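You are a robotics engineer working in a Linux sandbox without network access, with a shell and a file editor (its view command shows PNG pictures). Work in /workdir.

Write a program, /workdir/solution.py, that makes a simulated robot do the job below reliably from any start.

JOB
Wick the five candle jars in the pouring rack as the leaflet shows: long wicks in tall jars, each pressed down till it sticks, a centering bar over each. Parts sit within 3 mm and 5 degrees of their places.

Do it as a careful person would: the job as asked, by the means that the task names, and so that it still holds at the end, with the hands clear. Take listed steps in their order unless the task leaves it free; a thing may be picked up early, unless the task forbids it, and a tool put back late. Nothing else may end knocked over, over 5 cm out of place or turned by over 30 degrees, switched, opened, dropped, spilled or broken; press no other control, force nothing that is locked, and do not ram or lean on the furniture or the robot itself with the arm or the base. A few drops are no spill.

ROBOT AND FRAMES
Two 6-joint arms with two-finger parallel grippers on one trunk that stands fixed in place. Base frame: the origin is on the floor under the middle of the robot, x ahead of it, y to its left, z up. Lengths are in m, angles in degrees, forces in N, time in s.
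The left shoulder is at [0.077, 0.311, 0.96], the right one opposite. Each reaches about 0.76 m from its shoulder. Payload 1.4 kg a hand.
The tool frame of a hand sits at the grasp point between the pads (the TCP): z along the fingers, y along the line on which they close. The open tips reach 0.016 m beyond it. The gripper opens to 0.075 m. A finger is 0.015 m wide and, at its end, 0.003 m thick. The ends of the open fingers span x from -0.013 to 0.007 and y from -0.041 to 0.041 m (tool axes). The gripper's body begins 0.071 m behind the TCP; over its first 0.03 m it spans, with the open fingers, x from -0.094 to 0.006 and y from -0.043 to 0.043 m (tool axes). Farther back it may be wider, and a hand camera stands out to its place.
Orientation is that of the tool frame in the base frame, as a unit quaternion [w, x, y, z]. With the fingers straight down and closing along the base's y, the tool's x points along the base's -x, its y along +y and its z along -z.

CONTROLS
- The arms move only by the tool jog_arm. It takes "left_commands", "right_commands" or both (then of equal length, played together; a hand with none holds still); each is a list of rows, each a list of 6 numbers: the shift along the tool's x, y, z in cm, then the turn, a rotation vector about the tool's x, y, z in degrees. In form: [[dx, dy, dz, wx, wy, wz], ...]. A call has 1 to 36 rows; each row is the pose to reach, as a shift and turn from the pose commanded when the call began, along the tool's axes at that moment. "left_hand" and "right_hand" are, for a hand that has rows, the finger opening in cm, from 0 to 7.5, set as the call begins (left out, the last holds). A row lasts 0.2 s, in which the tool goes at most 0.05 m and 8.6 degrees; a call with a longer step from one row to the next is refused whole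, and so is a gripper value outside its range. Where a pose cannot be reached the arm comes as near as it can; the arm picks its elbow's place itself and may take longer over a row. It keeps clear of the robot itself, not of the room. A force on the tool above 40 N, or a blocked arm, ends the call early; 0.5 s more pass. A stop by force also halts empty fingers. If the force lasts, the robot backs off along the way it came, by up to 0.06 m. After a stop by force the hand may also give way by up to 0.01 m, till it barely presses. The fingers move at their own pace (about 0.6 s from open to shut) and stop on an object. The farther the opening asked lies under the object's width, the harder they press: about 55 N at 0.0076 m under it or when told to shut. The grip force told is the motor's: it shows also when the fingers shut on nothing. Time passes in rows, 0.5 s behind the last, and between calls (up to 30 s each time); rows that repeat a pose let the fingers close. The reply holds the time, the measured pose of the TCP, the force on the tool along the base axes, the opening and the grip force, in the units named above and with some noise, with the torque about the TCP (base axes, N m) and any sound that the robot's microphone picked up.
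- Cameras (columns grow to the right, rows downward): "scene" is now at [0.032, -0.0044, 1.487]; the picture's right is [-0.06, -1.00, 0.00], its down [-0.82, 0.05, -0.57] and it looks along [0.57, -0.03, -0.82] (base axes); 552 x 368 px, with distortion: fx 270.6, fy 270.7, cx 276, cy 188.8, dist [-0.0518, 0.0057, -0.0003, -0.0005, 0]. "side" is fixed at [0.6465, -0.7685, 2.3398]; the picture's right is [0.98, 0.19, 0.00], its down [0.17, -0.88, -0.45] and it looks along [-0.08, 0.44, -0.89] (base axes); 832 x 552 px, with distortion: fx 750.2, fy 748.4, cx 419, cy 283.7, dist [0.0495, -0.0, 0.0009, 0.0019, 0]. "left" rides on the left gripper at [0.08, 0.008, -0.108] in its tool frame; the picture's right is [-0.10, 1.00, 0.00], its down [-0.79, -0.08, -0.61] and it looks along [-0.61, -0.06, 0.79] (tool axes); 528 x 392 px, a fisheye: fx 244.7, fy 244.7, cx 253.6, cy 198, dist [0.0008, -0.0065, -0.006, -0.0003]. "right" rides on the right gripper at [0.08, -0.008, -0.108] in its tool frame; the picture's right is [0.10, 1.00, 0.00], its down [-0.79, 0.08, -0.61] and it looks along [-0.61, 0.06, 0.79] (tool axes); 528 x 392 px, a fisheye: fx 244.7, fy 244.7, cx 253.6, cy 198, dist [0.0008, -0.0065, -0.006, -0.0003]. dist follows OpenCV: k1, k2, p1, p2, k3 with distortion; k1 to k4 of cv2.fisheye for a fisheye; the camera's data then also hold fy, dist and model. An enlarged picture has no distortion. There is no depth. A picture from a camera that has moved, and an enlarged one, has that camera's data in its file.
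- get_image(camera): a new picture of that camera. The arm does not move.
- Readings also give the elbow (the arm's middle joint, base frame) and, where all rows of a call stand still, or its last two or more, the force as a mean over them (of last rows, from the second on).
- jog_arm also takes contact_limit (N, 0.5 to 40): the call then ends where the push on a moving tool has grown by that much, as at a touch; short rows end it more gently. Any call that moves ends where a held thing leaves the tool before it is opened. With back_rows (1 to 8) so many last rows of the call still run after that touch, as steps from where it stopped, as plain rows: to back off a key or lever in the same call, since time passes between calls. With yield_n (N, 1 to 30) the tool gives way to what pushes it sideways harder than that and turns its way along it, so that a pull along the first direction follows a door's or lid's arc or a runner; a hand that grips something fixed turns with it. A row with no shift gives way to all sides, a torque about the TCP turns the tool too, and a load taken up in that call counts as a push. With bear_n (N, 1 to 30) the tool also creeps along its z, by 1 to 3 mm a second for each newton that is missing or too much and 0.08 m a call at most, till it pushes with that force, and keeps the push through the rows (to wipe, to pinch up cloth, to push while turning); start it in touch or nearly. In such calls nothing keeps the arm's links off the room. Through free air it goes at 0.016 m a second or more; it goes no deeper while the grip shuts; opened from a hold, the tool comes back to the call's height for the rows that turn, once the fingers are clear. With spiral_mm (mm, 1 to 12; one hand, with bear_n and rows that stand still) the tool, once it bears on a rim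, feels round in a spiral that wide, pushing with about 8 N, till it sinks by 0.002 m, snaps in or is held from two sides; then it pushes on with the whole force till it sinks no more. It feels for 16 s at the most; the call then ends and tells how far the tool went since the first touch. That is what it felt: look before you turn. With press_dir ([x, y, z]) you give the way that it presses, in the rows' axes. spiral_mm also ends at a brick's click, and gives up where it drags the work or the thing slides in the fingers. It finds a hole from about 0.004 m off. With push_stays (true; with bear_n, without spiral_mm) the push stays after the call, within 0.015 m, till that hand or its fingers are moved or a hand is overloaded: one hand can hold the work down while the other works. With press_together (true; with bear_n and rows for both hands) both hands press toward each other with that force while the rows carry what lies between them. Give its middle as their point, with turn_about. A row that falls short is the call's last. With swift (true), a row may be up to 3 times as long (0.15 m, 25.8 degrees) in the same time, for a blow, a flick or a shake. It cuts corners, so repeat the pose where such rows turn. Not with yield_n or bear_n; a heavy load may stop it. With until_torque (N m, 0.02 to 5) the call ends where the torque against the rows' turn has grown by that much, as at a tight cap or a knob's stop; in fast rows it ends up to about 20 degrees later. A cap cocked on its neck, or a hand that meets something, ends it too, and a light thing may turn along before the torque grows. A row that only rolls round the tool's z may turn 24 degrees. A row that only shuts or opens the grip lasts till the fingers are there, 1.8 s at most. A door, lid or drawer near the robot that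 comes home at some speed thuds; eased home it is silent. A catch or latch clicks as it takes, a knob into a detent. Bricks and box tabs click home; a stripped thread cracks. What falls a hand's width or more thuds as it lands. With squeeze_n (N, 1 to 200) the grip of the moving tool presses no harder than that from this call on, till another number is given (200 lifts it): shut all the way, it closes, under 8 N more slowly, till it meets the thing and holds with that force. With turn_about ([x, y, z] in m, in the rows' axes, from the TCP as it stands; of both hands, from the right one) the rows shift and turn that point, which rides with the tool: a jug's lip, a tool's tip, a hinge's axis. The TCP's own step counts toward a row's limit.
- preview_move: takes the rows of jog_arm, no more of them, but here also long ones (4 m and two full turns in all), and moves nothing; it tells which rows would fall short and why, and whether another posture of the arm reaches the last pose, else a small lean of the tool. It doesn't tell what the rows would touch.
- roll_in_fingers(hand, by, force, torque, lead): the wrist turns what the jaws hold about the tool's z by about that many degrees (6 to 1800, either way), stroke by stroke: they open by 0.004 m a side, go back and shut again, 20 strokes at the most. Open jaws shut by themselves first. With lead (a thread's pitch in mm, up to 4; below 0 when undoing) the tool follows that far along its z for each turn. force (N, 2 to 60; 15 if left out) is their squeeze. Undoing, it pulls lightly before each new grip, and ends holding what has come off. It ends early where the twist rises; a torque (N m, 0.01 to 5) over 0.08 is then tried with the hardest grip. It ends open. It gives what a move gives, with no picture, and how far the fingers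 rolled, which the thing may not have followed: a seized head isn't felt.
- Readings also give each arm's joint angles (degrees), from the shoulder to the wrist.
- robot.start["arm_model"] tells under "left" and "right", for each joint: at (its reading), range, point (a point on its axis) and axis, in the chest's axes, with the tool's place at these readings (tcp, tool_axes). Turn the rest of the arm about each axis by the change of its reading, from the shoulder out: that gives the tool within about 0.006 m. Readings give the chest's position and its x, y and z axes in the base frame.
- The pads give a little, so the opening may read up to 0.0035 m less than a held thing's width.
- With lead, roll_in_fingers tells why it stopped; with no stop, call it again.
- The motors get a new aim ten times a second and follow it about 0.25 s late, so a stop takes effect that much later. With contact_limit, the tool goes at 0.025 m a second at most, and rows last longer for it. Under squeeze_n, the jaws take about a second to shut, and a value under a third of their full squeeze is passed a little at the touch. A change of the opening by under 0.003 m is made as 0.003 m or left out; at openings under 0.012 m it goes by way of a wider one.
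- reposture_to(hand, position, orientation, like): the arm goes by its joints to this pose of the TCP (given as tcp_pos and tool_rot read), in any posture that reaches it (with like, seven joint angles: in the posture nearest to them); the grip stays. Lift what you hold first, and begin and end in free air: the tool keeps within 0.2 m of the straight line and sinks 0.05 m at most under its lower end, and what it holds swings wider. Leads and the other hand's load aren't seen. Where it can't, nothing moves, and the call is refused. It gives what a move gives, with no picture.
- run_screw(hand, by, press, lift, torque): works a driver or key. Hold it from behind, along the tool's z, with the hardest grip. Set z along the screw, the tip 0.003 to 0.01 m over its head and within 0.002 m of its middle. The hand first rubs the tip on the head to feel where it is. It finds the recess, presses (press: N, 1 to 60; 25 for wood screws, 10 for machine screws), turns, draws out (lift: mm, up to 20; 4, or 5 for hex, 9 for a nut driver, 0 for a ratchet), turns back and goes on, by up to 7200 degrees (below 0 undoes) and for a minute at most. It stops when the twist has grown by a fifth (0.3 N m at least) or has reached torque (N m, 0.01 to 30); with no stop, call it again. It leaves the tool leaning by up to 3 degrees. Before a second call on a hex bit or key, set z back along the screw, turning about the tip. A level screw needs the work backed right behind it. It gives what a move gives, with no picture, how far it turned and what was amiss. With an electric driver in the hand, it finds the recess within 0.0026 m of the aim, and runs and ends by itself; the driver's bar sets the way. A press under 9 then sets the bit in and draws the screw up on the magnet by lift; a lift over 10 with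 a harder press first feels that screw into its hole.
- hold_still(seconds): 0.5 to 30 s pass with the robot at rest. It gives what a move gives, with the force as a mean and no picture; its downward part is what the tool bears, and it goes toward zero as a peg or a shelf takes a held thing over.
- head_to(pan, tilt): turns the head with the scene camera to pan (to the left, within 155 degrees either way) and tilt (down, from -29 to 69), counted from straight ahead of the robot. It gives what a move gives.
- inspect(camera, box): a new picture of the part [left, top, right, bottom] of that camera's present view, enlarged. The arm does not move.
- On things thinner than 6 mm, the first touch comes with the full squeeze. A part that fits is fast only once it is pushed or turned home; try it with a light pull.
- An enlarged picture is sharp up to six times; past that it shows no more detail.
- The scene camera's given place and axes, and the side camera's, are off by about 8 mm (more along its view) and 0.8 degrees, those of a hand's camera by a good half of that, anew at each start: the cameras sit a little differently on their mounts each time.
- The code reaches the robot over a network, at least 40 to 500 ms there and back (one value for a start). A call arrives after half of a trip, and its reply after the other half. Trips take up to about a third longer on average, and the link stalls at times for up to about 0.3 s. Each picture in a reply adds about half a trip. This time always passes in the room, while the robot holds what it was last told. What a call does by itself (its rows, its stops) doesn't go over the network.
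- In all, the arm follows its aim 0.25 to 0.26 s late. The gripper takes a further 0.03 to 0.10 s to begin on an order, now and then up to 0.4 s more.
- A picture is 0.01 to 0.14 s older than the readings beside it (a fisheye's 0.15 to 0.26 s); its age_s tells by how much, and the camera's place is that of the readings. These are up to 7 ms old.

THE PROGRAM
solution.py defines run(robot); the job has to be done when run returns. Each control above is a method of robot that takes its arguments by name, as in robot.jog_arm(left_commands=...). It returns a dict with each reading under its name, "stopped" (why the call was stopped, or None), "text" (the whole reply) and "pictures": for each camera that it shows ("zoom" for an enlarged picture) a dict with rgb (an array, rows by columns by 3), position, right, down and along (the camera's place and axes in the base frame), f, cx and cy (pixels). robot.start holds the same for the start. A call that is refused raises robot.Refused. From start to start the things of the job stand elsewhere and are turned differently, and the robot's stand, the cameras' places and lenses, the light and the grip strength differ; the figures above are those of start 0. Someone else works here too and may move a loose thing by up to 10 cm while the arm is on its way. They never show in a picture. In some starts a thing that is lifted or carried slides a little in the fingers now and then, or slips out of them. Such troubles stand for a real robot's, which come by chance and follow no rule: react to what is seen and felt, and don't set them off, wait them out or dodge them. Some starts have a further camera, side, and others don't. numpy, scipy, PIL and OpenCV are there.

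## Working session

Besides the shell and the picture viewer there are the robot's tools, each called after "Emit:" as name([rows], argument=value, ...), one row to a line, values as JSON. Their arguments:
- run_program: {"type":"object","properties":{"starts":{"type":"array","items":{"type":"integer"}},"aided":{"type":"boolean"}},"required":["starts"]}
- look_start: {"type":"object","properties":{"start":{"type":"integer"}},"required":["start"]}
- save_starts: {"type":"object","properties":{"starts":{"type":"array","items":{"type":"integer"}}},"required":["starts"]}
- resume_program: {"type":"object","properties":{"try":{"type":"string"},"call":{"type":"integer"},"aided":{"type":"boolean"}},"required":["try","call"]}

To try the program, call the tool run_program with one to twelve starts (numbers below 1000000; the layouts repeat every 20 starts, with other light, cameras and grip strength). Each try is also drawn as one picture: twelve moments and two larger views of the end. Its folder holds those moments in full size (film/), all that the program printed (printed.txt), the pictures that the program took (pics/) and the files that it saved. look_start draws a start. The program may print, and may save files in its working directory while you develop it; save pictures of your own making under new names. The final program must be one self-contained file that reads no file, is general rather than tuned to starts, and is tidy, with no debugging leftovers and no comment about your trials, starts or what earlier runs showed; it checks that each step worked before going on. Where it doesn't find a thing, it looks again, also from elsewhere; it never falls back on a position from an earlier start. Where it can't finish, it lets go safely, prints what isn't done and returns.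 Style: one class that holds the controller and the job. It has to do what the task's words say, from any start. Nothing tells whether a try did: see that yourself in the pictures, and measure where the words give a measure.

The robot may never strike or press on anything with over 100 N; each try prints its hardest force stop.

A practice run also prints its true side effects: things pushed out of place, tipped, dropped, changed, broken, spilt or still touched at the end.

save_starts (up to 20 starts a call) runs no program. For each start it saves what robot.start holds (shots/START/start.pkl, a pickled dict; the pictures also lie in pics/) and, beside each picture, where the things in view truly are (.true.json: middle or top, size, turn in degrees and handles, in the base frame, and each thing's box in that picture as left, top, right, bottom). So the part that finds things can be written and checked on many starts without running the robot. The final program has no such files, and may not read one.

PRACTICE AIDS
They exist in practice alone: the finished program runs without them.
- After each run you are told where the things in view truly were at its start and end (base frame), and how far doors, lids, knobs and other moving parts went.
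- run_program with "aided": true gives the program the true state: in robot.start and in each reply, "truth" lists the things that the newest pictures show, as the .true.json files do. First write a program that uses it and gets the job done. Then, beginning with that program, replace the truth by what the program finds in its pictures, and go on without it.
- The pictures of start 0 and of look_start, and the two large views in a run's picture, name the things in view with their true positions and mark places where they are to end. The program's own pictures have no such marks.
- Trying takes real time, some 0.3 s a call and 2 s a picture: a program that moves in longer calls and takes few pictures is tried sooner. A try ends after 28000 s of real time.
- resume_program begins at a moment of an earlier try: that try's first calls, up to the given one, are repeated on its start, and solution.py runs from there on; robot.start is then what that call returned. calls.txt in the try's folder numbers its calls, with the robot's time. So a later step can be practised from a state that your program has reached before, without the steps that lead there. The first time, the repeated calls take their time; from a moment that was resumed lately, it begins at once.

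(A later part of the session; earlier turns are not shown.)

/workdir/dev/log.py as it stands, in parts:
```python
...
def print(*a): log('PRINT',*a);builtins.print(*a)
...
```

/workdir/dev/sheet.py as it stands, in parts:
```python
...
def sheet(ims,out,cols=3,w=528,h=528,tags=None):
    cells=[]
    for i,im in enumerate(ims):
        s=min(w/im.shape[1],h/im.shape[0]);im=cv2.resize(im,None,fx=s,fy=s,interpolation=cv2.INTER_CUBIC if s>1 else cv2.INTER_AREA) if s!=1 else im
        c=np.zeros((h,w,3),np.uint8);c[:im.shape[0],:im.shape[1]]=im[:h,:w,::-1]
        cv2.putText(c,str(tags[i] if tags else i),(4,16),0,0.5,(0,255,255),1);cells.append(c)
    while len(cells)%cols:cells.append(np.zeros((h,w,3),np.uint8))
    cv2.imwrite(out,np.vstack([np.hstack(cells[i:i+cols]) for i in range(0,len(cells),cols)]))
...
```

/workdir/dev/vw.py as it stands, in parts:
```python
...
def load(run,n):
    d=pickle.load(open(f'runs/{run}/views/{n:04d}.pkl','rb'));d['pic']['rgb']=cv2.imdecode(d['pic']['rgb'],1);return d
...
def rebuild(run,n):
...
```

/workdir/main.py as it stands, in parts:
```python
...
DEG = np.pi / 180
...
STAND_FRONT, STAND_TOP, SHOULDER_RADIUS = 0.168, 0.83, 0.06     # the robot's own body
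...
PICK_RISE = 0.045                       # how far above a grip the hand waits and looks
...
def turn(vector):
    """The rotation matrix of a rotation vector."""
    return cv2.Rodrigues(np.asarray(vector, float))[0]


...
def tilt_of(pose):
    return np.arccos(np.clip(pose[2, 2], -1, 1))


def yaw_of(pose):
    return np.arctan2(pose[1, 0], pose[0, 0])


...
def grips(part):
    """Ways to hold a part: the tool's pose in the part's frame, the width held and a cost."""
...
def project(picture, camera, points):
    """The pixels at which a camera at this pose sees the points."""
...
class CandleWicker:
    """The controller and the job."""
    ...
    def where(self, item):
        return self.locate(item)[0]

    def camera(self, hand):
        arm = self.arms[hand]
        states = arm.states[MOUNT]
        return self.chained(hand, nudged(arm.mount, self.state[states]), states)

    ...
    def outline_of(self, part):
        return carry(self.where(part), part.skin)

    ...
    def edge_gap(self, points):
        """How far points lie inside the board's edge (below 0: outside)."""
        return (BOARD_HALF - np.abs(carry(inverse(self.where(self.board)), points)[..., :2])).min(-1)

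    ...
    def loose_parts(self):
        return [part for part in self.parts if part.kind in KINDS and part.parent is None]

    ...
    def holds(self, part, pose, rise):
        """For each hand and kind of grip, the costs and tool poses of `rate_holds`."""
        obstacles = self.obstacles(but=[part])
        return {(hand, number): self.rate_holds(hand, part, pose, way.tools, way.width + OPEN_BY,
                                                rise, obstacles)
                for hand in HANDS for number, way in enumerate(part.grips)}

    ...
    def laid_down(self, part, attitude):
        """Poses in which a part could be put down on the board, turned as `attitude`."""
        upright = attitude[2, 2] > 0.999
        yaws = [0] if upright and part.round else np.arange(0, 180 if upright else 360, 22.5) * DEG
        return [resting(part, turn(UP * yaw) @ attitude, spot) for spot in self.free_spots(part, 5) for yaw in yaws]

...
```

View /workdir/v/a.png

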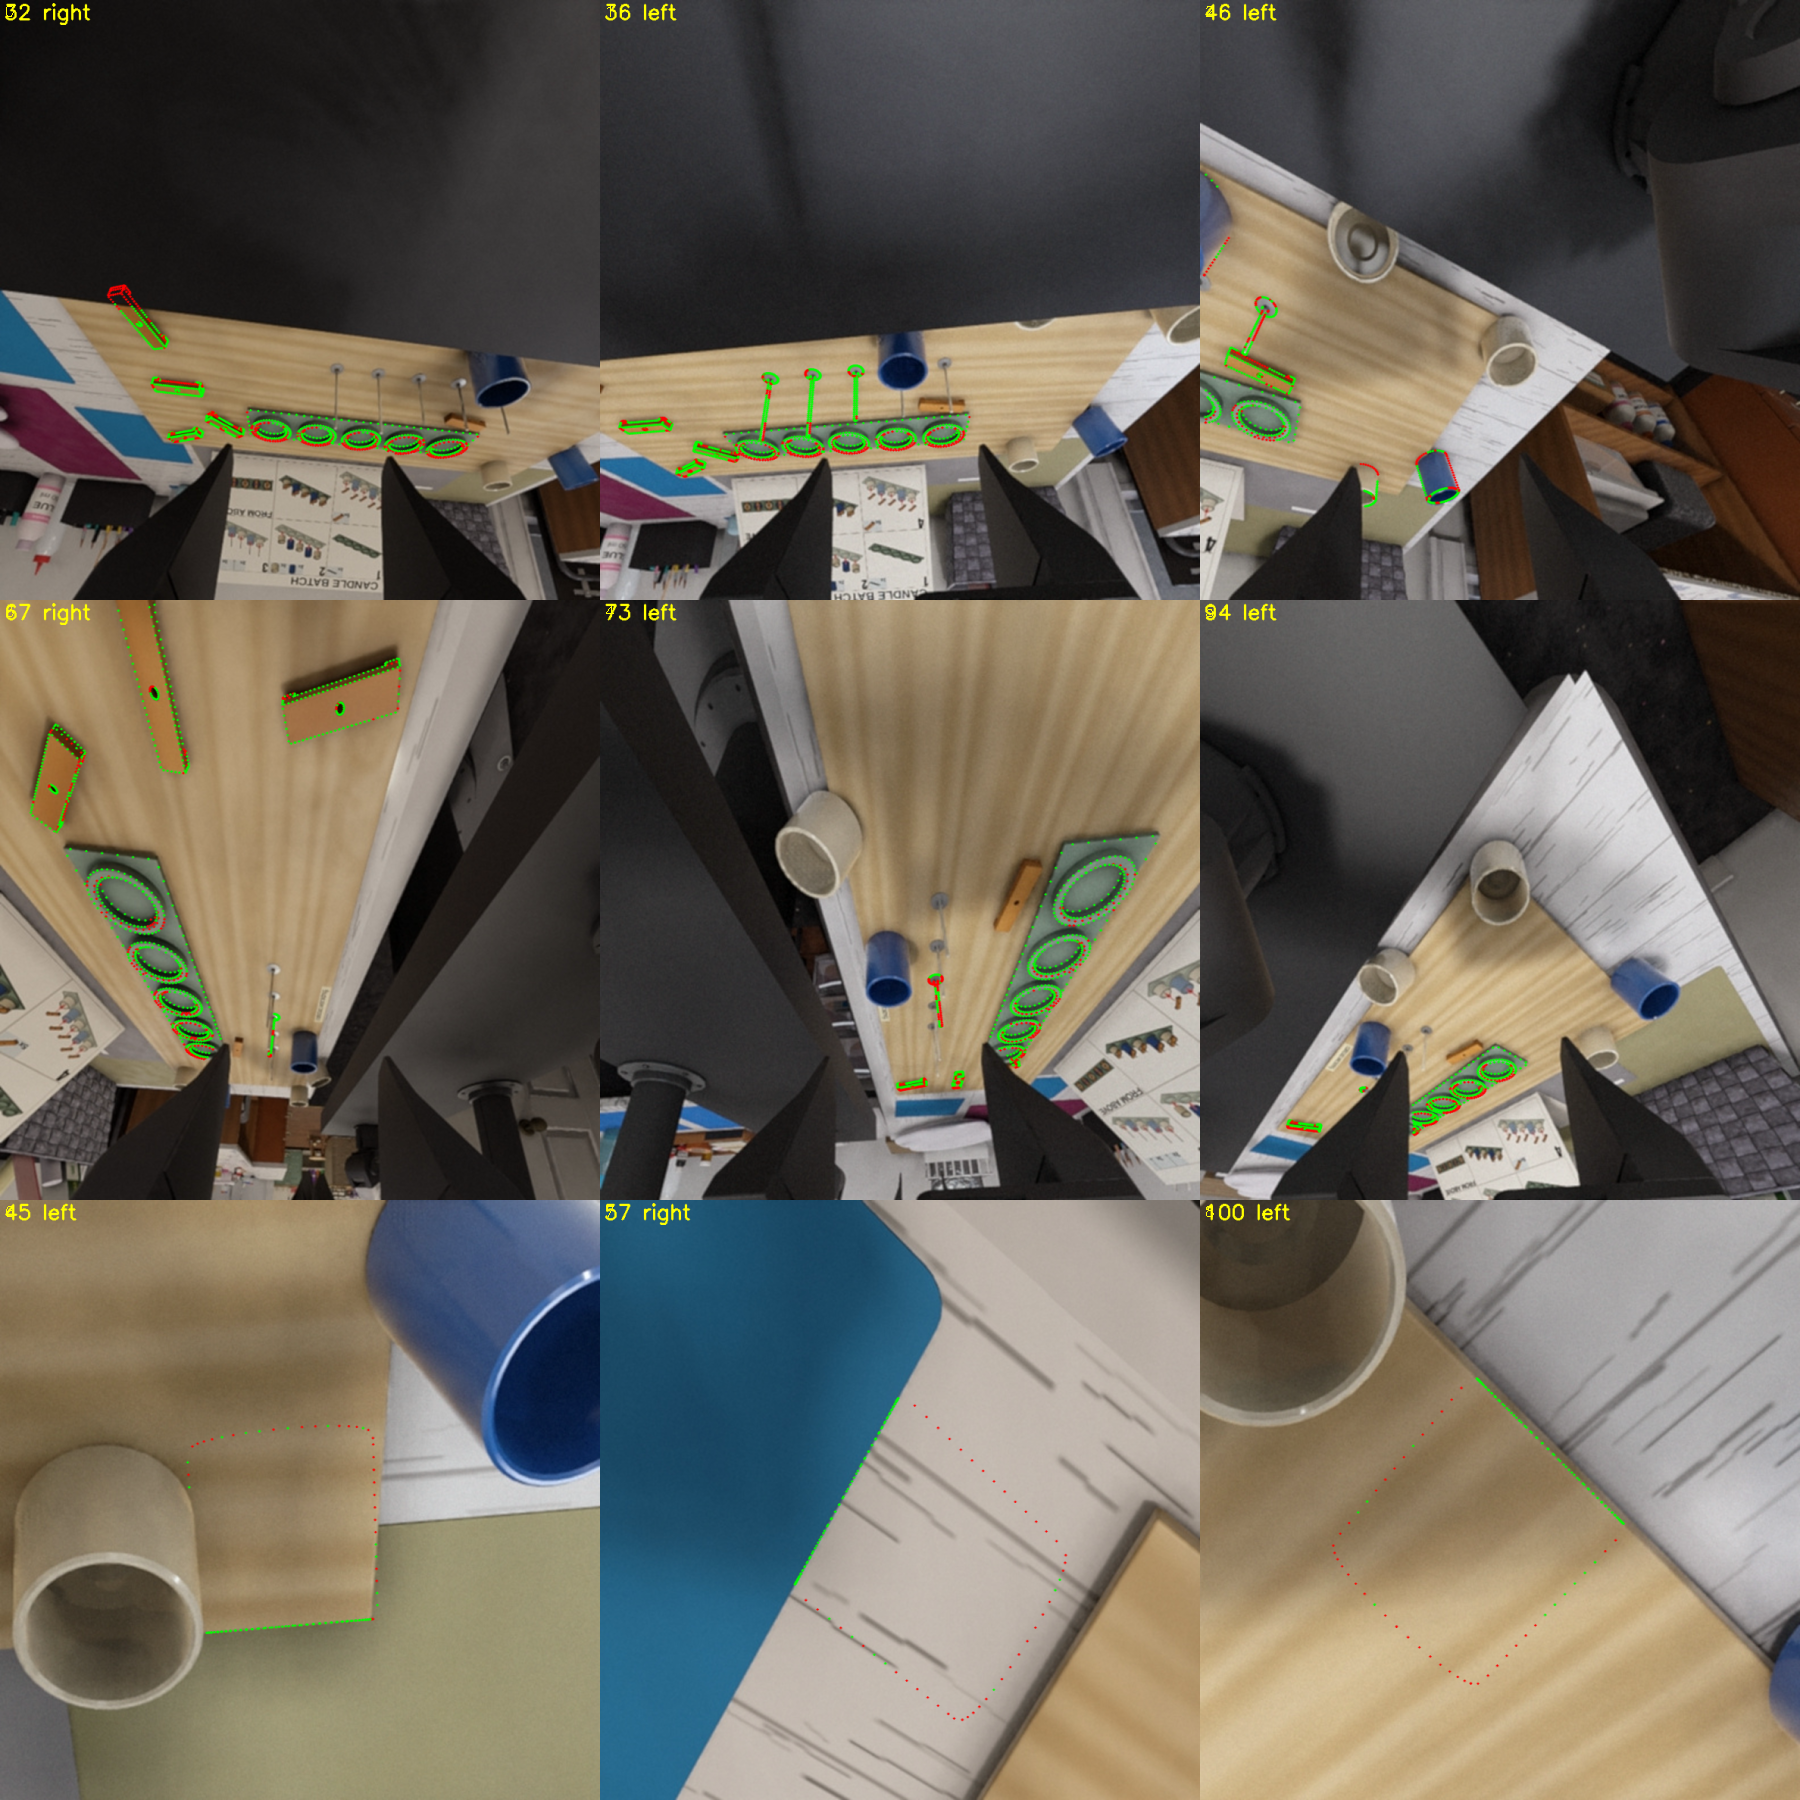

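```bash
cd /workdir && n=$(grep -n "^CHECK_STATION" runs/015_start10/out.txt | head -1 | cut -d: -f1); tail -n +$n runs/015_start10/out.txt | grep -vE "^    jog|TRAVEL|PARK|err " | cut -c1-190 | head -90
```

```text
CHECK_STATION 0 [4842s t3027]
  CONFIRM  1 [4842s t3027]
    view 543 right f841 grain 0.018 call 1991
  look_over right (436.3 -187.5 800.9) 
      rack: True q0.64/s3/v0.23 q0.65/s2/v0.21 q0.66/s1/v0.20 d (-0.0 -0.2 0.0) (0.0 -0.0 -0.0) now (439.1 -31.4 750.0) t0.1 y88.9
      short jar: True q0.76/s5/v0.56 d (-0.2 -0.0 -0.0) (-0.0 -0.0 -0.0) now (436.3 -187.5 758.0) t0.2 y-31.2
      short wick: True q0.75/s5/v0.54 q0.73/s0/v0.54 d (0.0 0.1 0.1) (-0.1 0.0 -0.0) now (436.3 -187.5 763.4) t0.2 y-31.2
      bar: True q0.70/s2/v0.90 q0.73/s0/v0.93 d (-0.1 0.1 0.1) (0.1 -0.0 0.0) now (436.0 -187.6 801.0) t0.2 y0.1
  -> confirm [ True  True  True  True]
  SITS short jar 0 True [0.23 0.1 ]
  SITS short wick 0 True [0.63 0.19]
  SITS bar 0 True [0.33 1.21]
  -> check_station True
CHECK_STATION 1 [4849s t3034]
  CONFIRM  1 [4849s t3034]
    view 544 right f843 grain 0.020 call 1993
  look_over right (437.8 -108.3 819.1) 
      rack: True q0.65/s6/v0.23 q0.67/s2/v0.23 q0.68/s0/v0.23 d (-0.1 0.1 -0.0) (-0.0 0.0 0.0) now (438.9 -31.2 750.0) t0.1 y89.0
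      tall jar: True q0.73/s3/v0.59 q0.74/s0/v0.60 d (-0.2 -0.1 -0.1) (-0.0 -0.0 -0.0) now (437.2 -109.0 758.1) t0.1 y133.9
      tall wick: True q0.82/s1/v0.34 d (0.0 -0.1 -0.0) (0.0 -0.0 0.0) now (437.2 -109.0 763.3) t0.0 y-31.1
      bar: True q0.71/s3/v0.85 q0.75/s0/v0.87 d (-0.0 0.0 0.0) (0.1 0.0 -0.0) now (437.5 -108.3 819.0) t0.1 y179.1
  -> confirm [ True  True  True  True]
  SITS tall jar 1 True [0.36 0.12]
  SITS tall wick 1 True [0.72 0.14]
  SITS bar 1 True [0.97 0.1 ]
  -> check_station True
CHECK_STATION 2 [4856s t3039]
  CONFIRM  1 [4856s t3039]
    view 545 right f840 grain 0.018 call 1995
  look_over right (437.9 -30.7 801.0) 
      rack: True q0.69/s1/v0.19 q0.69/s1/v0.19 d (-0.0 0.1 -0.0) (-0.0 0.0 0.0) now (438.9 -31.1 750.0) t0.2 y89.0
      short jar: True q0.74/s6/v0.57 q0.76/s0/v0.57 d (-0.4 -0.3 -0.2) (-0.0 0.0 -0.0) now (438.3 -31.0 757.9) t0.3 y73.9
      short wick: True q0.66/s0/v0.53 q0.73/s0/v0.52 d (0.0 -0.0 0.0) (-0.0 -0.0 0.0) now (438.4 -30.8 762.9) t0.2 y133.9
      bar: True q0.76/s4/v0.90 d (-0.0 0.0 0.0) (0.2 0.0 -0.0) now (437.6 -30.9 800.8) t0.2 y-1.0
  -> confirm [ True  True  True  True]
  SITS short jar 2 True [0.61 0.15]
  SITS short wick 2 True [1.24 0.11]
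  SITS bar 2 True [1.51 0.11]
  -> check_station True
CHECK_STATION 3 [4863s t3044]
  CONFIRM  1 [4863s t3044]
    view 546 left f934 grain 0.025 call 1998
  look_over left (440.1 46.7 818.6) 
      rack: True q0.63/s3/v0.17 q0.68/s2/v0.16 q0.69/s1/v0.16 d (0.0 -0.1 0.0) (-0.0 0.0 -0.1) now (439.0 -31.3 750.0) t0.2 y88.9
      tall jar: True q0.80/s4/v0.52 d (-0.1 -0.1 0.1) (0.0 -0.1 0.0) now (440.2 47.2 758.6) t0.2 y178.9
      tall wick: True q0.72/s2/v0.30 q0.75/s3/v0.29 d (0.2 -0.1 0.5) (0.2 -0.2 0.0) now (440.1 46.9 761.2) t0.7 y-16.0
      bar: True q0.73/s10/v0.82 q0.80/s1/v0.82 d (0.2 -0.5 0.1) (-0.2 0.0 0.0) now (440.4 45.9 818.8) t0.2 y179.2
  -> confirm [ True  True  True  True]
  SITS tall jar 3 True [0.73 0.1 ]
  SITS tall wick 3 False [3.02 0.77]
PRINT the tall wick at ring 4 is out of place
PRINT the bar at ring 4 is out of place
  -> check_station False
CHECK_STATION 4 [4872s t3055]
  CONFIRM  1 [4872s t3055]
    view 547 left f910 grain 0.020 call 2000
  look_over left (441.3 124.6 758.1) 
      rack: True q0.72/s6/v0.20 q0.71/s1/v0.20 d (0.1 0.1 -0.0) (-0.0 -0.0 0.0) now (439.1 -31.1 750.0) t0.1 y88.9
      short jar: True q0.78/s3/v0.87 d (-0.1 0.1 -0.1) (0.0 -0.0 0.0) now (441.3 124.7 758.0) t0.2 y-136.0
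  -> confirm [ True  True]
  SITS short jar 4 True [0.68 0.05]
  -> check_station True
CHECKPOINT 2000 call 2000
FILL wick 3 [4877s t3060]
  PLAN left tall wick at (440.3 46.5 761.0) t0.8 y-16.0 cost 5.1 width 3 tool (440.4 46.9 854.5) head74 lean1 side0 stop (278.0 69.0 750.0) t0.0 y0.0 2s
  PICK  [4879s t3060]
  CHECK_LENGTH left tall wick [4889s t3077]
    view 548 left f1457 grain 0.026 call 2005
      tall wick: True q0.82/s3/v0.42 d (0.0 -0.2 -0.2) (0.1 0.0 -0.0) now (440.3 46.3 760.8) t0.7 y-16.0
    view 549 left f1502 grain 0.029 call 2008
      tall wick: True q0.89/s2/v0.38 d (0.0 0.2 0.1) (0.1 -0.0 -0.0) now (440.3 46.4 760.9) t0.6 y-16.0
    view 550 left f1480 grain 0.030 call 2010
      tall wick: True q0.93/s0/v0.34 d (0.0 0.0 0.0) (0.0 -0.0 -0.0) now (440.3 46.4 760.9) t0.6 y-16.0
  -> pick True
  LIFT left [4900s t3085]
    view 551 left f1462 grain 0.026 call 2014
      tall wick: True q0.58/s3/v0.73 q0.59/s1/v0.71 q0.42/s4/v1.00 d (-0.0 1.6 0.4) (-0.4 0.6 0.0) now (439.6 47.4 841.2) t1.5 y-16.0
  PUT_DOWN left (278.0 69.0 750.0) t0.0 y0.0 [4910s t3088]
  BRING tall wick rise 91.2 0.0200 [4910s t3088]
    view 552 left f1449 grain 0.026 call 2019
      tall wick: True q0.56/s1/v0.73 q0.55/s0/v0.73 q0.57/s11/v1.00 d (0.1 0.1 0.1) (0.1 -0.1 -0.0) now (279.3 69.6 769.2) t0.7 y120.3
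  SINK tall wick rise 20.0 0.0080 0.0060 0.0020 [4932s t3102]
  -> sink True risen 7.9
  SINK tall wick rise 6.5 -0.0150 0.0040 [4939s t3108]
  -> sink False risen 3.5
  RELEASE left [4953s t3113]
  BACK_OFF left [4959s t3115]
    view 553 left f1468 grain 0.023 call 2030
      tall wick: False q0.69/s1/v1.00 q0.69/s1/v1.00 d (0.0 0.0 0.0) (-0.0 0.0 -0.0) now (278.4 68.0 753.5) t0.3 y119.9
  LOSE tall wick [4963s t3116]
```

```bash
cd /workdir && a=$(grep -n "^FILL jar 4" runs/015_start16/out.txt | head -1 | cut -d: -f1); b=$(grep -n "^FILL jar 1" runs/015_start16/out.txt | head -1 | cut -d: -f1); sed -n ${a},${b}p runs/015_start16/out.txt | grep -E "^(FILL|FAILURE|  PLAN|  LOSE|    ENTER|  -> pick|      short jar|    view|    jog.*hand)" | cut -c1-200 | head -100
```

```text
FILL jar 4 [923s t527]
  PLAN left short jar at (381.5 355.4 770.0) t96.0 y90.3 cost 3.4 width 50 tool (381.3 394.8 771.4) head90 lean41 side-0  0s
    view 106 left f1401 grain 0.008 call 281
      short jar: True q0.54/s6/v1.00 q0.81/s4/v1.00 d (3.2 -0.6 -1.1) (3.4 0.0 0.2) now (384.7 354.8 768.9) t92.6 y90.2
    view 107 left f1216 grain 0.008 call 285
      short jar: True q0.70/s28/v1.00 q0.80/s1/v1.00 d (0.9 -1.5 -0.4) (2.0 0.0 -0.2) now (385.6 353.3 768.5) t90.6 y89.5
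  -> pick False
  PLAN left short jar at (385.6 353.3 768.5) t90.6 y89.5 cost 3.1 width 50 tool (385.4 392.4 773.6) head90 lean36 side0  0s
    view 108 left f1421 grain 0.008 call 288
      short jar: True q0.80/s16/v1.00 q0.81/s1/v1.00 q0.81/s0/v1.00 d (0.1 -0.9 0.0) (0.9 0.0 -0.0) now (385.7 352.5 768.5) t89.7 y-88.2
    view 109 left f1201 grain 0.008 call 291
      short jar: True q0.71/s22/v1.00 q0.80/s2/v1.00 d (0.6 -0.4 1.6) (2.2 0.0 -0.2) now (386.3 352.0 770.1) t87.5 y-89.6
    view 110 left f1026 grain 0.009 call 294
      short jar: True q0.74/s28/v1.00 q0.82/s1/v1.00 d (0.3 -0.7 0.6) (2.5 0.0 -0.3) now (386.6 351.3 770.7) t85.0 y-89.8
  -> pick False
  PLAN left short jar at (386.6 351.3 770.7) t85.0 y-89.8 cost 2.1 width 50 tool (386.7 391.2 779.8) head90 lean45 side0  0s
    view 111 left f1314 grain 0.008 call 299
      short jar: True q0.46/s15/v1.00 q0.82/s11/v1.00 d (-0.5 3.9 0.2) (-8.5 -0.0 0.7) now (386.1 355.2 770.9) t93.5 y90.1
  -> pick False
  PLAN left short jar at (386.1 355.2 770.9) t93.5 y90.1 cost 2.9 width 50 tool (385.8 394.5 774.1) head90 lean38 side0  0s
    view 112 left f1409 grain 0.008 call 303
      short jar: True q0.75/s12/v1.00 d (-0.1 -2.7 0.3) (0.5 0.0 0.1) now (386.1 352.5 771.3) t93.0 y90.0
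    view 113 left f1214 grain 0.008 call 306
      short jar: True q0.70/s20/v1.00 q0.79/s2/v1.00 d (0.2 -0.5 -2.2) (2.6 0.0 -0.4) now (386.3 352.0 769.0) t90.4 y87.5
    view 114 left f1028 grain 0.009 call 308
      short jar: True q0.71/s26/v1.00 q0.81/s1/v1.00 d (0.5 -0.7 0.9) (2.6 0.0 0.1) now (386.7 351.3 770.0) t87.8 y-89.4
  -> pick False
  PLAN left short jar at (386.7 351.3 770.0) t87.8 y-89.4 cost 2.3 width 50 tool (386.6 391.1 777.1) head90 lean43 side0  0s
    view 115 left f1368 grain 0.008 call 313
      short jar: True q0.49/s8/v1.00 q0.81/s4/v1.00 d (-0.3 2.5 0.7) (-5.0 -0.0 0.1) now (386.4 353.8 770.7) t92.8 y90.1
  -> pick False
  PLAN left short jar at (386.4 353.8 770.7) t92.8 y90.1 cost 3.0 width 50 tool (386.2 393.5 774.4) head90 lean43 side0  1s
    view 116 left f1387 grain 0.008 call 317
      short jar: True q0.82/s2/v1.00 d (-0.4 0.9 0.1) (-0.1 0.0 0.0) now (386.1 354.7 770.8) t92.9 y90.1
    view 117 left f1220 grain 0.008 call 320
      short jar: True q0.82/s12/v1.00 d (0.1 0.5 -0.8) (-0.2 -0.0 -0.0) now (386.1 355.1 770.1) t93.0 y90.1
    view 118 left f1027 grain 0.008 call 323
      short jar: True q0.80/s17/v1.00 q0.81/s1/v1.00 q0.81/s0/v1.00 d (0.5 0.6 -0.0) (-0.5 0.0 0.2) now (386.6 355.8 770.1) t93.6 y90.2
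    jog left n1 {'left_hand': 0, 'squeeze_n': 40} t604 at (386.1 396.6 771.1) lag (0.5 -0.1 -1.3) (0.0 -0.0 -0.0) F (-0.8 -0.5 -0.1) w 0.0008 
    jog left n1 {'left_hand': 6.4} t605 at (386.3 396.0 771.2) lag (0.6 -0.8 -1.2) (-0.0 0.2 -0.1) F (-0.1 -0.8 0.1) w 0.0642 
FAILURE ('jar', 4) RuntimeError('the fingers missed the short jar') pick:1824 < fill:2087 < work:2183
FILL jar 4 [1006s t607]
  PLAN left short jar at (672.8 30.5 750.9) t0.5 y27.0 cost 3.1 width 50 tool (667.0 32.3 790.3) head-18 lean-51 side0  0s
    view 119 left f803 grain 0.013 call 333
      short jar: True q0.89/s12/v1.00 d (-0.1 -0.0 -0.1) (0.1 0.2 0.0) now (672.7 30.5 750.8) t0.3 y27.0
    view 120 left f923 grain 0.013 call 336
      short jar: True q0.93/s4/v1.00 d (-0.0 -0.0 -0.0) (-0.0 0.0 -0.0) now (672.6 30.4 750.8) t0.3 y27.0
    view 121 left f1032 grain 0.014 call 339
      short jar: True q0.95/s1/v0.97 d (-0.0 0.0 -0.0) (0.0 0.1 -0.0) now (672.6 30.5 750.8) t0.2 y27.0
FAILURE ('jar', 4) RuntimeError("the left hand doesn't get to its place") align:1170 < pick:1820 < fill:2087 < work:2183
FILL jar 4 [1031s t632]
  PLAN left short jar at (386.3 355.7 770.2) t93.6 y90.2 cost 4.6 width 50 tool (385.8 395.0 773.3) head91 lean39 side0  1s
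    view 122 left f1411 grain 0.008 call 350
      short jar: True q0.76/s26/v1.00 q0.82/s1/v1.00 q0.81/s0/v1.00 d (-0.3 -1.0 -0.2) (1.2 0.0 0.1) now (386.0 354.7 770.0) t92.4 y89.9
    view 123 left f1216 grain 0.008 call 353
      short jar: True q0.74/s31/v1.00 q0.80/s2/v1.00 q0.80/s0/v1.00 d (-0.1 -1.4 -0.8) (1.0 -0.0 -0.5) now (385.9 353.3 769.3) t91.4 y89.5
    view 124 left f1028 grain 0.008 call 356
      short jar: True q0.74/s27/v1.00 q0.82/s2/v1.00 q0.82/s1/v1.00 d (0.5 -0.4 -0.1) (1.2 0.0 -0.2) now (386.5 352.9 769.2) t90.2 y85.5
    jog left n1 {'left_hand': 0, 'squeeze_n': 40} t659 at (386.1 392.7 775.3) lag (0.2 0.0 2.1) (-0.3 0.1 0.4) F (0.1 -0.2 0.2) w 0.0 
    jog left n1 {'left_hand': 6.4} t660 at (386.4 393.0 775.4) lag (0.4 0.3 2.2) (-0.3 0.1 0.4) F (0.8 0.6 -0.6) w 0.0639 
FAILURE ('jar', 4) RuntimeError('the fingers missed the short jar') pick:1824 < fill:2087 < work:2183
FILL jar 4 [1063s t662]
  PLAN left short jar at (483.8 355.3 769.1) t95.0 y89.1 cost 5.6 width 50 tool (484.4 394.7 771.2) head89 lean40 side-0  1s
    view 125 left f1432 grain 0.010 call 367
      short jar: True q0.58/s16/v0.90 q0.77/s2/v0.94 d (-1.9 0.0 1.2) (3.1 0.0 0.9) now (481.9 355.3 770.3) t91.9 y88.4
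    view 126 left f1216 grain 0.011 call 370
      short jar: True q0.76/s58/v0.94 q0.77/s2/v0.94 q0.81/s2/v0.91 d (-0.3 -1.5 -1.0) (1.8 -0.0 0.0) now (481.6 353.8 769.3) t90.1 y68.6
    view 127 left f1007 grain 0.013 call 377
      short jar: True q0.56/s20/v0.92 q0.80/s3/v0.94 d (-3.0 -0.0 0.0) (3.2 0.0 0.3) now (478.6 353.8 769.3) t86.9 y-88.9
  -> pick False
  PLAN left short jar at (478.6 353.8 769.3) t86.9 y-88.9 cost 3.8 width 50 tool (478.4 392.9 777.0) head90 lean37 side0  1s
    view 128 left f1348 grain 0.011 call 380
      short jar: True q0.76/s12/v0.96 d (0.2 0.7 0.3) (-0.6 0.0 -0.1) now (478.8 354.5 769.6) t87.5 y-88.7
    view 129 left f1198 grain 0.012 call 383
      short jar: True q0.77/s45/v0.94 q0.79/s1/v0.94 q0.80/s1/v0.95 d (-0.3 0.7 -0.0) (-1.6 -0.0 -0.1) now (478.5 355.1 769.5) t89.1 y-86.7
    view 130 left f1023 grain 0.013 call 385
      short jar: True q0.78/s29/v0.92 q0.80/s1/v0.93 q0.80/s1/v0.94 d (-0.1 0.5 0.0) (-1.2 -0.0 0.1) now (478.5 355.6 769.6) t90.3 y80.9
    jog left n1 {'left_hand': 0, 'squeeze_n': 40} t700 at (477.7 396.2 774.2) lag (0.5 -0.2 1.6) (0.0 0.0 0.0) F (1.3 -0.1 -0.7) w 0.0 
    jog left n1 {'left_hand': 6.4} t701 at (477.4 396.2 774.5) lag (0.2 -0.3 1.9) (-0.1 -0.0 0.1) F (-0.7 -0.8 0.6) w 0.0635 
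FAILURE ('jar', 4) RuntimeError('the fingers missed the short jar') pick:1824 < fill:2087 < work:2183
FILL jar 4 [1110s t703]
  PLAN left short jar at (478.5 355.6 769.6) t90.3 y80.9 cost 5.5 width 50 tool (478.3 394.7 774.9) head90 lean35 side0  1s
    view 131 left f1423 grain 0.010 call 394
      short jar: True q0.77/s26/v0.95 q0.80/s5/v0.96 q0.79/s0/v0.96 d (-0.3 -2.1 -0.8) (1.0 0.0 -0.3) now (478.1 353.6 768.7) t89.3 y-85.8
    view 132 left f1210 grain 0.013 call 397
      short jar: True q0.67/s19/v0.94 q0.80/s1/v0.95 d (-1.5 -0.5 -0.5) (1.9 -0.0 -0.0) now (476.6 353.1 768.2) t87.4 y-88.9
    view 133 left f1019 grain 0.013 call 401
      short jar: True q0.67/s34/v0.95 q0.80/s5/v0.94 d (-4.4 -1.2 0.9) (2.4 -0.0 0.1) now (472.2 351.9 769.1) t85.0 y-89.4
  -> pick False
  PLAN left short jar at (472.2 351.9 769.1) t85.0 y-89.4 cost 4.7 width 50 tool (472.2 391.3 778.2) head90 lean40 side0  1s
    view 134 left f1366 grain 0.013 call 406
      short jar: True q0.38/s10/v0.95 q0.76/s6/v0.94 d (1.9 3.2 -0.3) (-5.4 -0.0 0.2) now (474.1 355.1 768.8) t90.4 y84.6
  -> pick False
  PLAN left short jar at (474.1 355.1 768.8) t90.4 y84.6 cost 5.5 width 50 tool (473.9 394.2 774.1) head90 lean35 side0  1s
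    view 135 left f1385 grain 0.011 call 410
      short jar: True q0.78/s19/v0.95 q0.79/s2/v0.95 q0.79/s1/v0.95 d (-1.0 -2.0 -0.8) (0.7 0.0 -0.2) now (473.1 353.2 768.0) t89.6 y-83.9
    view 136 left f1213 grain 0.013 call 413
      short jar: True q0.70/s37/v0.94 q0.82/s1/v0.96 d (-0.9 -0.5 -0.1) (2.4 0.0 0.0) now (472.2 352.6 767.9) t87.3 y-89.2
    view 137 left f1024 grain 0.015 call 416
      short jar: True q0.69/s31/v0.94 q0.79/s1/v0.94 d (0.2 -0.9 0.7) (2.5 -0.0 0.1) now (472.4 351.8 768.7) t84.8 y-89.5
```

```bash
cd /workdir && n=$(grep -n "doesn't get to its place" runs/015_start16/out.txt | head -1 | cut -d: -f1); sed -n $((n-28)),$((n+4))p runs/015_start16/out.txt | cut -c1-170; echo; sed -n 700,734p runs/015_start10/out.txt | cut -c1-170
```

```text
    jog left n26  t616 at (668.8 35.1 878.2) lag (1.7 2.6 5.6) (-0.8 -0.3 0.3) F (1.7 1.0 0.4) w 0.0642 
    jog left n3  t617 at (667.1 34.1 840.8) lag (0.1 2.0 5.5) (-0.2 -0.1 0.3) F (4.1 -1.0 0.8) w 0.0642 
    view 119 left f803 grain 0.013 call 333
      short jar: True q0.89/s12/v1.00 d (-0.1 -0.0 -0.1) (0.1 0.2 0.0) now (672.7 30.5 750.8) t0.3 y27.0
    jog left n3  t619 at (669.4 34.5 815.6) lag (2.5 2.5 2.9) (-0.0 -0.1 0.0) F (-3.0 1.1 0.6) w 0.0642 
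      err (2.4 2.3 2.8) (-0.0 -0.1 0.0) push trim (0.0 0.0 0.0)
    jog left n1  t620 at (667.6 32.8 813.0) lag (2.5 2.5 2.2) (0.2 0.1 -0.0) F (0.6 -0.6 0.4) w 0.0642 
      err (0.6 0.7 0.3) (0.2 0.1 -0.0) push trim (-1.9 -1.9 -1.9)
    view 120 left f923 grain 0.013 call 336
      short jar: True q0.93/s4/v1.00 d (-0.0 -0.0 -0.0) (-0.0 0.0 -0.0) now (672.6 30.4 750.8) t0.3 y27.0
    jog left n2  t622 at (667.3 31.1 794.6) lag (2.1 0.9 6.4) (-0.0 -0.4 -0.1) F (2.6 -0.4 0.0) w 0.0642 
      err (0.2 -1.1 4.3) (-0.0 -0.3 -0.1) push trim (-1.9 -1.9 -1.9)
    jog left n1  t624 at (666.5 31.7 788.5) lag (1.4 0.8 3.2) (0.2 0.0 -0.2) F (-6.8 3.7 1.4) w 0.0642 
      err (-0.6 -0.5 -1.8) (0.2 0.0 -0.2) push trim (-2.0 -1.3 -4.9)
    view 121 left f1032 grain 0.014 call 339
      short jar: True q0.95/s1/v0.97 d (-0.0 0.0 -0.0) (0.0 0.1 -0.0) now (672.6 30.5 750.8) t0.2 y27.0
    jog left n1  t626 at (666.5 31.6 788.5) lag (1.4 0.8 3.2) (0.2 -0.1 -0.2) F (-1.3 1.2 0.2) w 0.0642 
      err (-0.6 -0.6 -1.8) (0.2 -0.1 -0.2) push trim (-2.0 -1.3 -4.9)
    jog left n1  t627 at (666.5 31.6 788.6) lag (1.0 0.5 2.1) (0.2 -0.1 -0.2) F (-2.3 0.8 0.3) w 0.0642 
      err (-0.6 -0.6 -1.7) (0.2 -0.1 -0.2) push trim (-1.7 -1.0 -3.7)
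    jog left n1  t628 at (667.5 31.2 790.2) lag (1.7 -0.2 2.5) (0.2 -0.2 -0.2) F (-0.8 0.4 0.3) w 0.0642 
      err (0.4 -1.0 -0.1) (0.2 -0.2 -0.2) push trim (-1.4 -0.8 -2.6)
    jog left n1  t628 at (668.4 32.0 790.6) lag (2.8 0.1 3.0) (0.1 -0.3 -0.1) F (6.9 -3.3 -0.4) w 0.0642 
      err (1.3 -0.2 0.4) (0.1 -0.3 -0.1) push trim (-1.6 -0.3 -2.6)
    jog left n1  t630 at (665.7 33.3 784.9) lag (0.8 1.2 -2.8) (0.3 0.3 -0.1) F (-4.9 2.1 1.1) w 0.0642 
      err (-1.4 1.1 -5.4) (0.3 0.3 -0.1) push trim (-2.2 -0.2 -2.6)
    jog left n1  t630 at (664.7 32.8 785.0) lag (-1.3 1.6 -6.5) (0.5 0.4 -0.1) F (-0.8 0.6 -0.4) w 0.0642 
      err (-2.4 0.6 -5.3) (0.5 0.4 -0.1) push trim (-1.1 -1.0 1.2)
FAILURE ('jar', 4) RuntimeError("the left hand doesn't get to its place") align:1170 < pick:1820 < fill:2087 < work:2183
PRINT the left hand doesn't get to its place
CHECKPOINT 345 call 345
  BACK_OFF left [1030s t630]
    jog left n4  t632 at (665.9 33.8 826.6) lag (0.5 2.9 -8.2) (0.2 0.1 0.1) F (-5.9 3.4 -0.1) w 0.0642 

  PLAN right short jar at (215.0 191.3 749.3) t21.7 y-2.1 cost 0.5 width 50 tool (199.1 192.2 785.4) head-16 lean9 side6  0s
  PICK  [827s t522]
    jog right n1 {'right_hand': 6.4} t536 at (247.8 -100.5 1006.8) lag (-0.2 -0.6 0.5) (0.3 0.1 0.2) F (0.8 1.7 0.4) w 0.064 
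  TRAVEL right (197.9 187.9 830.2) head-16 lean9 side6 [828s t536]
    jog right n16  t540 at (199.9 187.9 833.3) lag (2.4 -0.1 3.5) (0.1 -0.2 -0.4) F (-1.8 -4.9 0.0) w 0.064 
    view 135 right f1369 grain 0.013 call 198
      short jar: True q0.77/s11/v1.00 d (0.1 0.2 -0.1) (0.1 -0.1 0.0) now (215.0 191.5 749.1) t21.7 y-2.1
    jog right n2  t542 at (200.5 188.0 826.0) lag (2.3 -2.7 18.2) (-0.3 -0.2 -0.3) F (-0.9 -2.2 0.1) w 0.064 
      err (2.0 -2.1 18.3) (-0.3 -0.2 -0.3) push trim (0.0 0.0 0.0)
    jog right n1  t543 at (200.5 187.9 826.1) lag (3.7 -4.3 30.0) (-0.3 -0.2 -0.3) F (-0.5 -0.7 -0.2) w 0.064 
      err (2.0 -2.2 18.4) (-0.3 -0.2 -0.3) push trim (-1.5 1.6 -11.8)
    jog right n1  t544 at (200.5 187.9 826.1) lag (3.7 -4.3 30.0) (-0.3 -0.2 -0.3) F (-0.8 -1.0 -0.3) w 0.064 
      err (2.0 -2.2 18.4) (-0.3 -0.2 -0.3) push trim (-1.5 1.6 -11.8)
    jog right n1  t545 at (200.5 188.0 826.1) lag (3.7 -4.2 30.0) (-0.3 -0.2 -0.3) F (-0.6 -0.5 -0.3) w 0.064 
      err (2.0 -2.1 18.4) (-0.3 -0.2 -0.3) push trim (-1.5 1.6 -11.8)
    jog right n1  t546 at (200.4 188.0 826.0) lag (3.6 -4.2 29.9) (-0.3 -0.2 -0.3) F (-0.3 -0.2 0.6) w 0.064 
      err (1.9 -2.1 18.3) (-0.3 -0.2 -0.3) push trim (-1.5 1.6 -11.8)
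    jog right n1  t546 at (200.4 188.0 826.0) lag (3.6 -4.2 30.0) (-0.3 -0.2 -0.3) F (0.2 -1.2 0.3) w 0.064 
      err (1.9 -2.1 18.3) (-0.3 -0.2 -0.3) push trim (-1.4 1.6 -11.8)
FAILURE ('jar', 0) RuntimeError("the right hand doesn't get to its place") align:1170 < pick:1820 < fill:2087 < work:2183
PRINT the right hand doesn't get to its place
CHECKPOINT 204 call 204
  BACK_OFF right [837s t546]
    jog right n6  t548 at (199.4 179.9 878.9) lag (2.0 -6.0 19.6) (-0.7 0.2 -0.0) F (0.8 1.8 -1.1) w 0.064 
      err (0.2 -4.0 8.2) (-0.6 0.2 -0.0) push trim (-1.4 1.6 -11.8)
FILL jar 0 [838s t548]
  PLAN right short jar at (215.0 191.5 749.1) t21.7 y-2.1 cost 1.1 width 50 tool (197.4 191.9 783.4) head-2 lean-17 side0  0s
  PICK  [839s t548]
  TRAVEL right (197.4 191.8 828.4) head-2 lean-17 side0 [839s t548]
    jog right n6  t551 at (197.1 192.9 842.4) lag (0.1 0.2 14.2) (0.1 0.4 -0.3) F (0.2 0.1 0.6) w 0.064 
    jog right n2  t552 at (197.1 192.8 833.3) lag (-0.3 0.8 5.0) (0.2 0.4 -0.2) F (0.0 0.5 0.1) w 0.064 
    view 136 right f1166 grain 0.014 call 208
      short jar: False q0.22/s1/v1.00 q0.23/s7/v1.00 q0.22/s3/v1.00 d (0.0 0.0 0.0) (0.0 0.0 0.0) now (215.0 191.5 749.1) t21.7 y-2.1
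  LOSE short jar [843s t552]
FAILURE ('jar', 0) RuntimeError('the short jar is not where it was') pick:1814 < fill:2087 < work:2183
```

```bash
cd /workdir && export OMP_NUM_THREADS=1 && ls runs/015_start7/ck | sort -n | tail -12 | tr '\n' ' '; cat > dev/ck.py <<'EOF'
from vw import *
import glob
def f1(v):return '('+' '.join(f'{x:.1f}' for x in v)+')'
def pstr(T): return f"{f1(T[:3,3]*1000)} t{tilt_of(T)/DEG:.1f} y{yaw_of(T)/DEG:.1f}"
def tstr(T):
    return f"{f1(T[:3,3]*1000)} head{np.arctan2(T[0,1]*-1,T[1,1])/DEG:.0f} lean{np.arcsin(T[2,0])/DEG:.0f} side{np.arcsin(T[2,1])/DEG:.0f}"
def ck(run,tag):
    w=CandleWicker(SimpleNamespace(start=pickle.load(open(f'runs/{run}/start.pkl','rb'))))
    d,_,n=pickle.load(open(f'runs/{run}/ck/{tag}.pkl','rb'));models=w.models;w.__dict__.update(d);w.models=models
    for p in w.parts:
        if p.grips:p.grips=[m for m in models[p.kind] if m.size==p.size][0].grips
    return w
def show(w,m):print(m.hand,m.part.name,pstr(w.where(m.part)),f'cost {m.cost:.1f} width {m.width*1000:.0f}',tstr(m.tool),'stop '+pstr(m.stop) if m.stop is not None else '')
EOF
cat > /tmp/t.py <<'EOF'
import sys;sys.path[:0]=['dev','.']
from ck import *
tag=sorted(int(f.split('/')[-1][:-4]) for f in glob.glob('runs/015_start7/ck/[0-9]*.pkl'))[-1]
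w=ck('015_start7',tag)
print(pstr(w.where(w.board)))
for p in w.loose_parts():
    print(p.name,pstr(w.where(p)),w.edge_gap(w.where(p)[:3,3]),w.outline_of(p)[:,2].min())
    H=w.holds(p,w.where(p),PICK_RISE)
    for k,(c,t) in H.items():
        ok=np.isfinite(c)
        if ok.any():print(k,p.grips[k[1]].width,ok.sum(),[f'{np.arcsin(x[2,0])/DEG:.0f}/{y:.1f}' for x,y in zip(t[ok],c[ok])])
    for stop in w.laid_down(p,turn([np.pi/2,0,0]))[:3]:
        H=w.holds(p,stop,PICK_RISE);print(pstr(stop))
        for k,(c,t) in H.items():
            ok=np.isfinite(c)
            if ok.any() and k[0]=='left' and k[1]>8:print('   ',k,ok.sum(),[f'{np.arcsin(x[2,0])/DEG:.0f}/{y:.1f}' for x,y in zip(t[ok],c[ok])])
EOF
python3 /tmp/t.py
```

```text
258.pkl 387.pkl 431.pkl 479.pkl 527.pkl 574.pkl 620.pkl 666.pkl 723.pkl 777.pkl 826.pkl 883.pkl (489.2 -71.3 750.0) t0.0 y0.5
bar (287.6 61.4 753.1) t179.5 y97.3 -0.03240362980744119 0.7400319550658535
('left', 2) 0.016 10 ['0/0.2', '-5/0.2', '-10/0.2', '-15/0.2', '30/2.8', '25/1.5', '20/0.9', '15/0.5', '10/0.4', '5/0.2']
('left', 5) 0.016 10 ['0/0.4', '-5/0.3', '-10/0.3', '-15/0.3', '30/2.8', '25/1.6', '20/1.3', '15/0.8', '10/0.7', '5/0.4']
('left', 8) 0.016 10 ['0/0.1', '-5/0.1', '-10/0.1', '-15/0.1', '30/2.4', '25/1.1', '20/0.6', '15/0.4', '10/0.2', '5/0.1']
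('left', 10) 0.066 1 ['-0/0.1']
('left', 11) 0.066 7 ['-0/0.1', '-5/0.0', '-10/0.8', '20/2.4', '15/1.4', '10/0.7', '5/0.3']
('right', 2) 0.016 7 ['-0/0.1', '-5/0.1', '-10/0.2', '-15/0.3', '15/1.1', '10/0.1', '5/0.1']
('right', 5) 0.016 6 ['-0/0.0', '-5/0.1', '-10/0.1', '-15/0.2', '10/0.3', '5/0.0']
('right', 8) 0.016 7 ['-0/0.3', '-5/0.3', '-10/0.4', '-15/0.4', '15/0.5', '10/0.3', '5/0.2']
('right', 10) 0.066 1 ['-0/0.1']
('right', 11) 0.066 6 ['-0/0.1', '-5/0.0', '-10/0.8', '15/1.5', '10/0.7', '5/0.3']
(383.8 15.8 758.0) t90.0 y0.0
    ('left', 9) 4 ['15/0.3', '10/0.0', '5/0.0', '-0/0.0']
    ('left', 10) 9 ['15/0.4', '10/0.0', '5/0.0', '-0/0.0', '-5/0.0', '-10/0.0', '-15/0.1', '-20/0.2', '-25/0.3']
    ('left', 11) 13 ['15/0.4', '10/0.0', '5/0.0', '-0/0.0', '-5/0.0', '-10/0.0', '-15/0.1', '-20/0.2', '-25/0.3', '-30/0.4', '-35/0.5', '-40/0.6', '-45/0.8']
(381.3 15.3 758.0) t90.0 y22.5
    ('left', 9) 3 ['10/0.4', '5/0.0', '-0/0.0']
    ('left', 10) 8 ['10/0.5', '5/0.0', '-0/0.0', '-5/0.0', '-10/0.0', '-15/0.1', '-20/0.2', '-25/0.3']
    ('left', 11) 12 ['10/0.6', '5/0.0', '-0/0.0', '-5/0.0', '-10/0.0', '-15/0.1', '-20/0.2', '-25/0.3', '-30/0.4', '-35/0.5', '-40/0.6', '-45/0.9']
(379.2 13.9 758.0) t90.0 y45.0
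    ('left', 9) 3 ['10/1.0', '5/0.0', '-0/0.0']
    ('left', 10) 8 ['10/1.1', '5/0.0', '-0/0.0', '-5/0.0', '-10/0.0', '-15/0.1', '-20/0.2', '-25/0.3']
    ('left', 11) 13 ['10/1.3', '5/0.0', '-0/0.0', '-5/0.0', '-10/0.0', '-15/0.1', '-20/0.2', '-25/0.3', '-30/0.4', '-35/0.5', '-40/0.6', '-45/0.8', '-50/1.2']
```

```bash
cd /workdir && export OMP_NUM_THREADS=1 && cat > /tmp/t2.py <<'EOF'
import sys;sys.path[:0]=['dev','.']
from vw import *
ims=[]
for n in (32,36,46,73,94,136):
    w,v,d=rebuild('015_start10',n);im=v.picture['rgb'].copy();im=np.clip(im.astype(float)**.7*5.3,0,255).astype(np.uint8);cam=w.camera(v.hand)[0]
    for z,c in((.83,(255,0,0)),(.80,(0,255,0))):
        P=np.c_[np.full(80,STAND_FRONT),np.linspace(-.4,.4,80),np.full(80,z)]
        for x in project(v.picture,cam,P):
            if abs(x).max()<3000:cv2.circle(im,tuple(int(a) for a in x),2,c,-1)
    ims.append(im);print(cam[:3,3])
sheet(ims,'v/a.png',3,560,560)
EOF
python3 /tmp/t2.py
```

```text
[ 0.02 -0.15  1.03]
[0.01 0.07 1.03]
[0.09 0.19 1.07]
[0.27 0.33 1.03]
[0.13 0.44 1.07]
[0.09 0.19 0.91]
```

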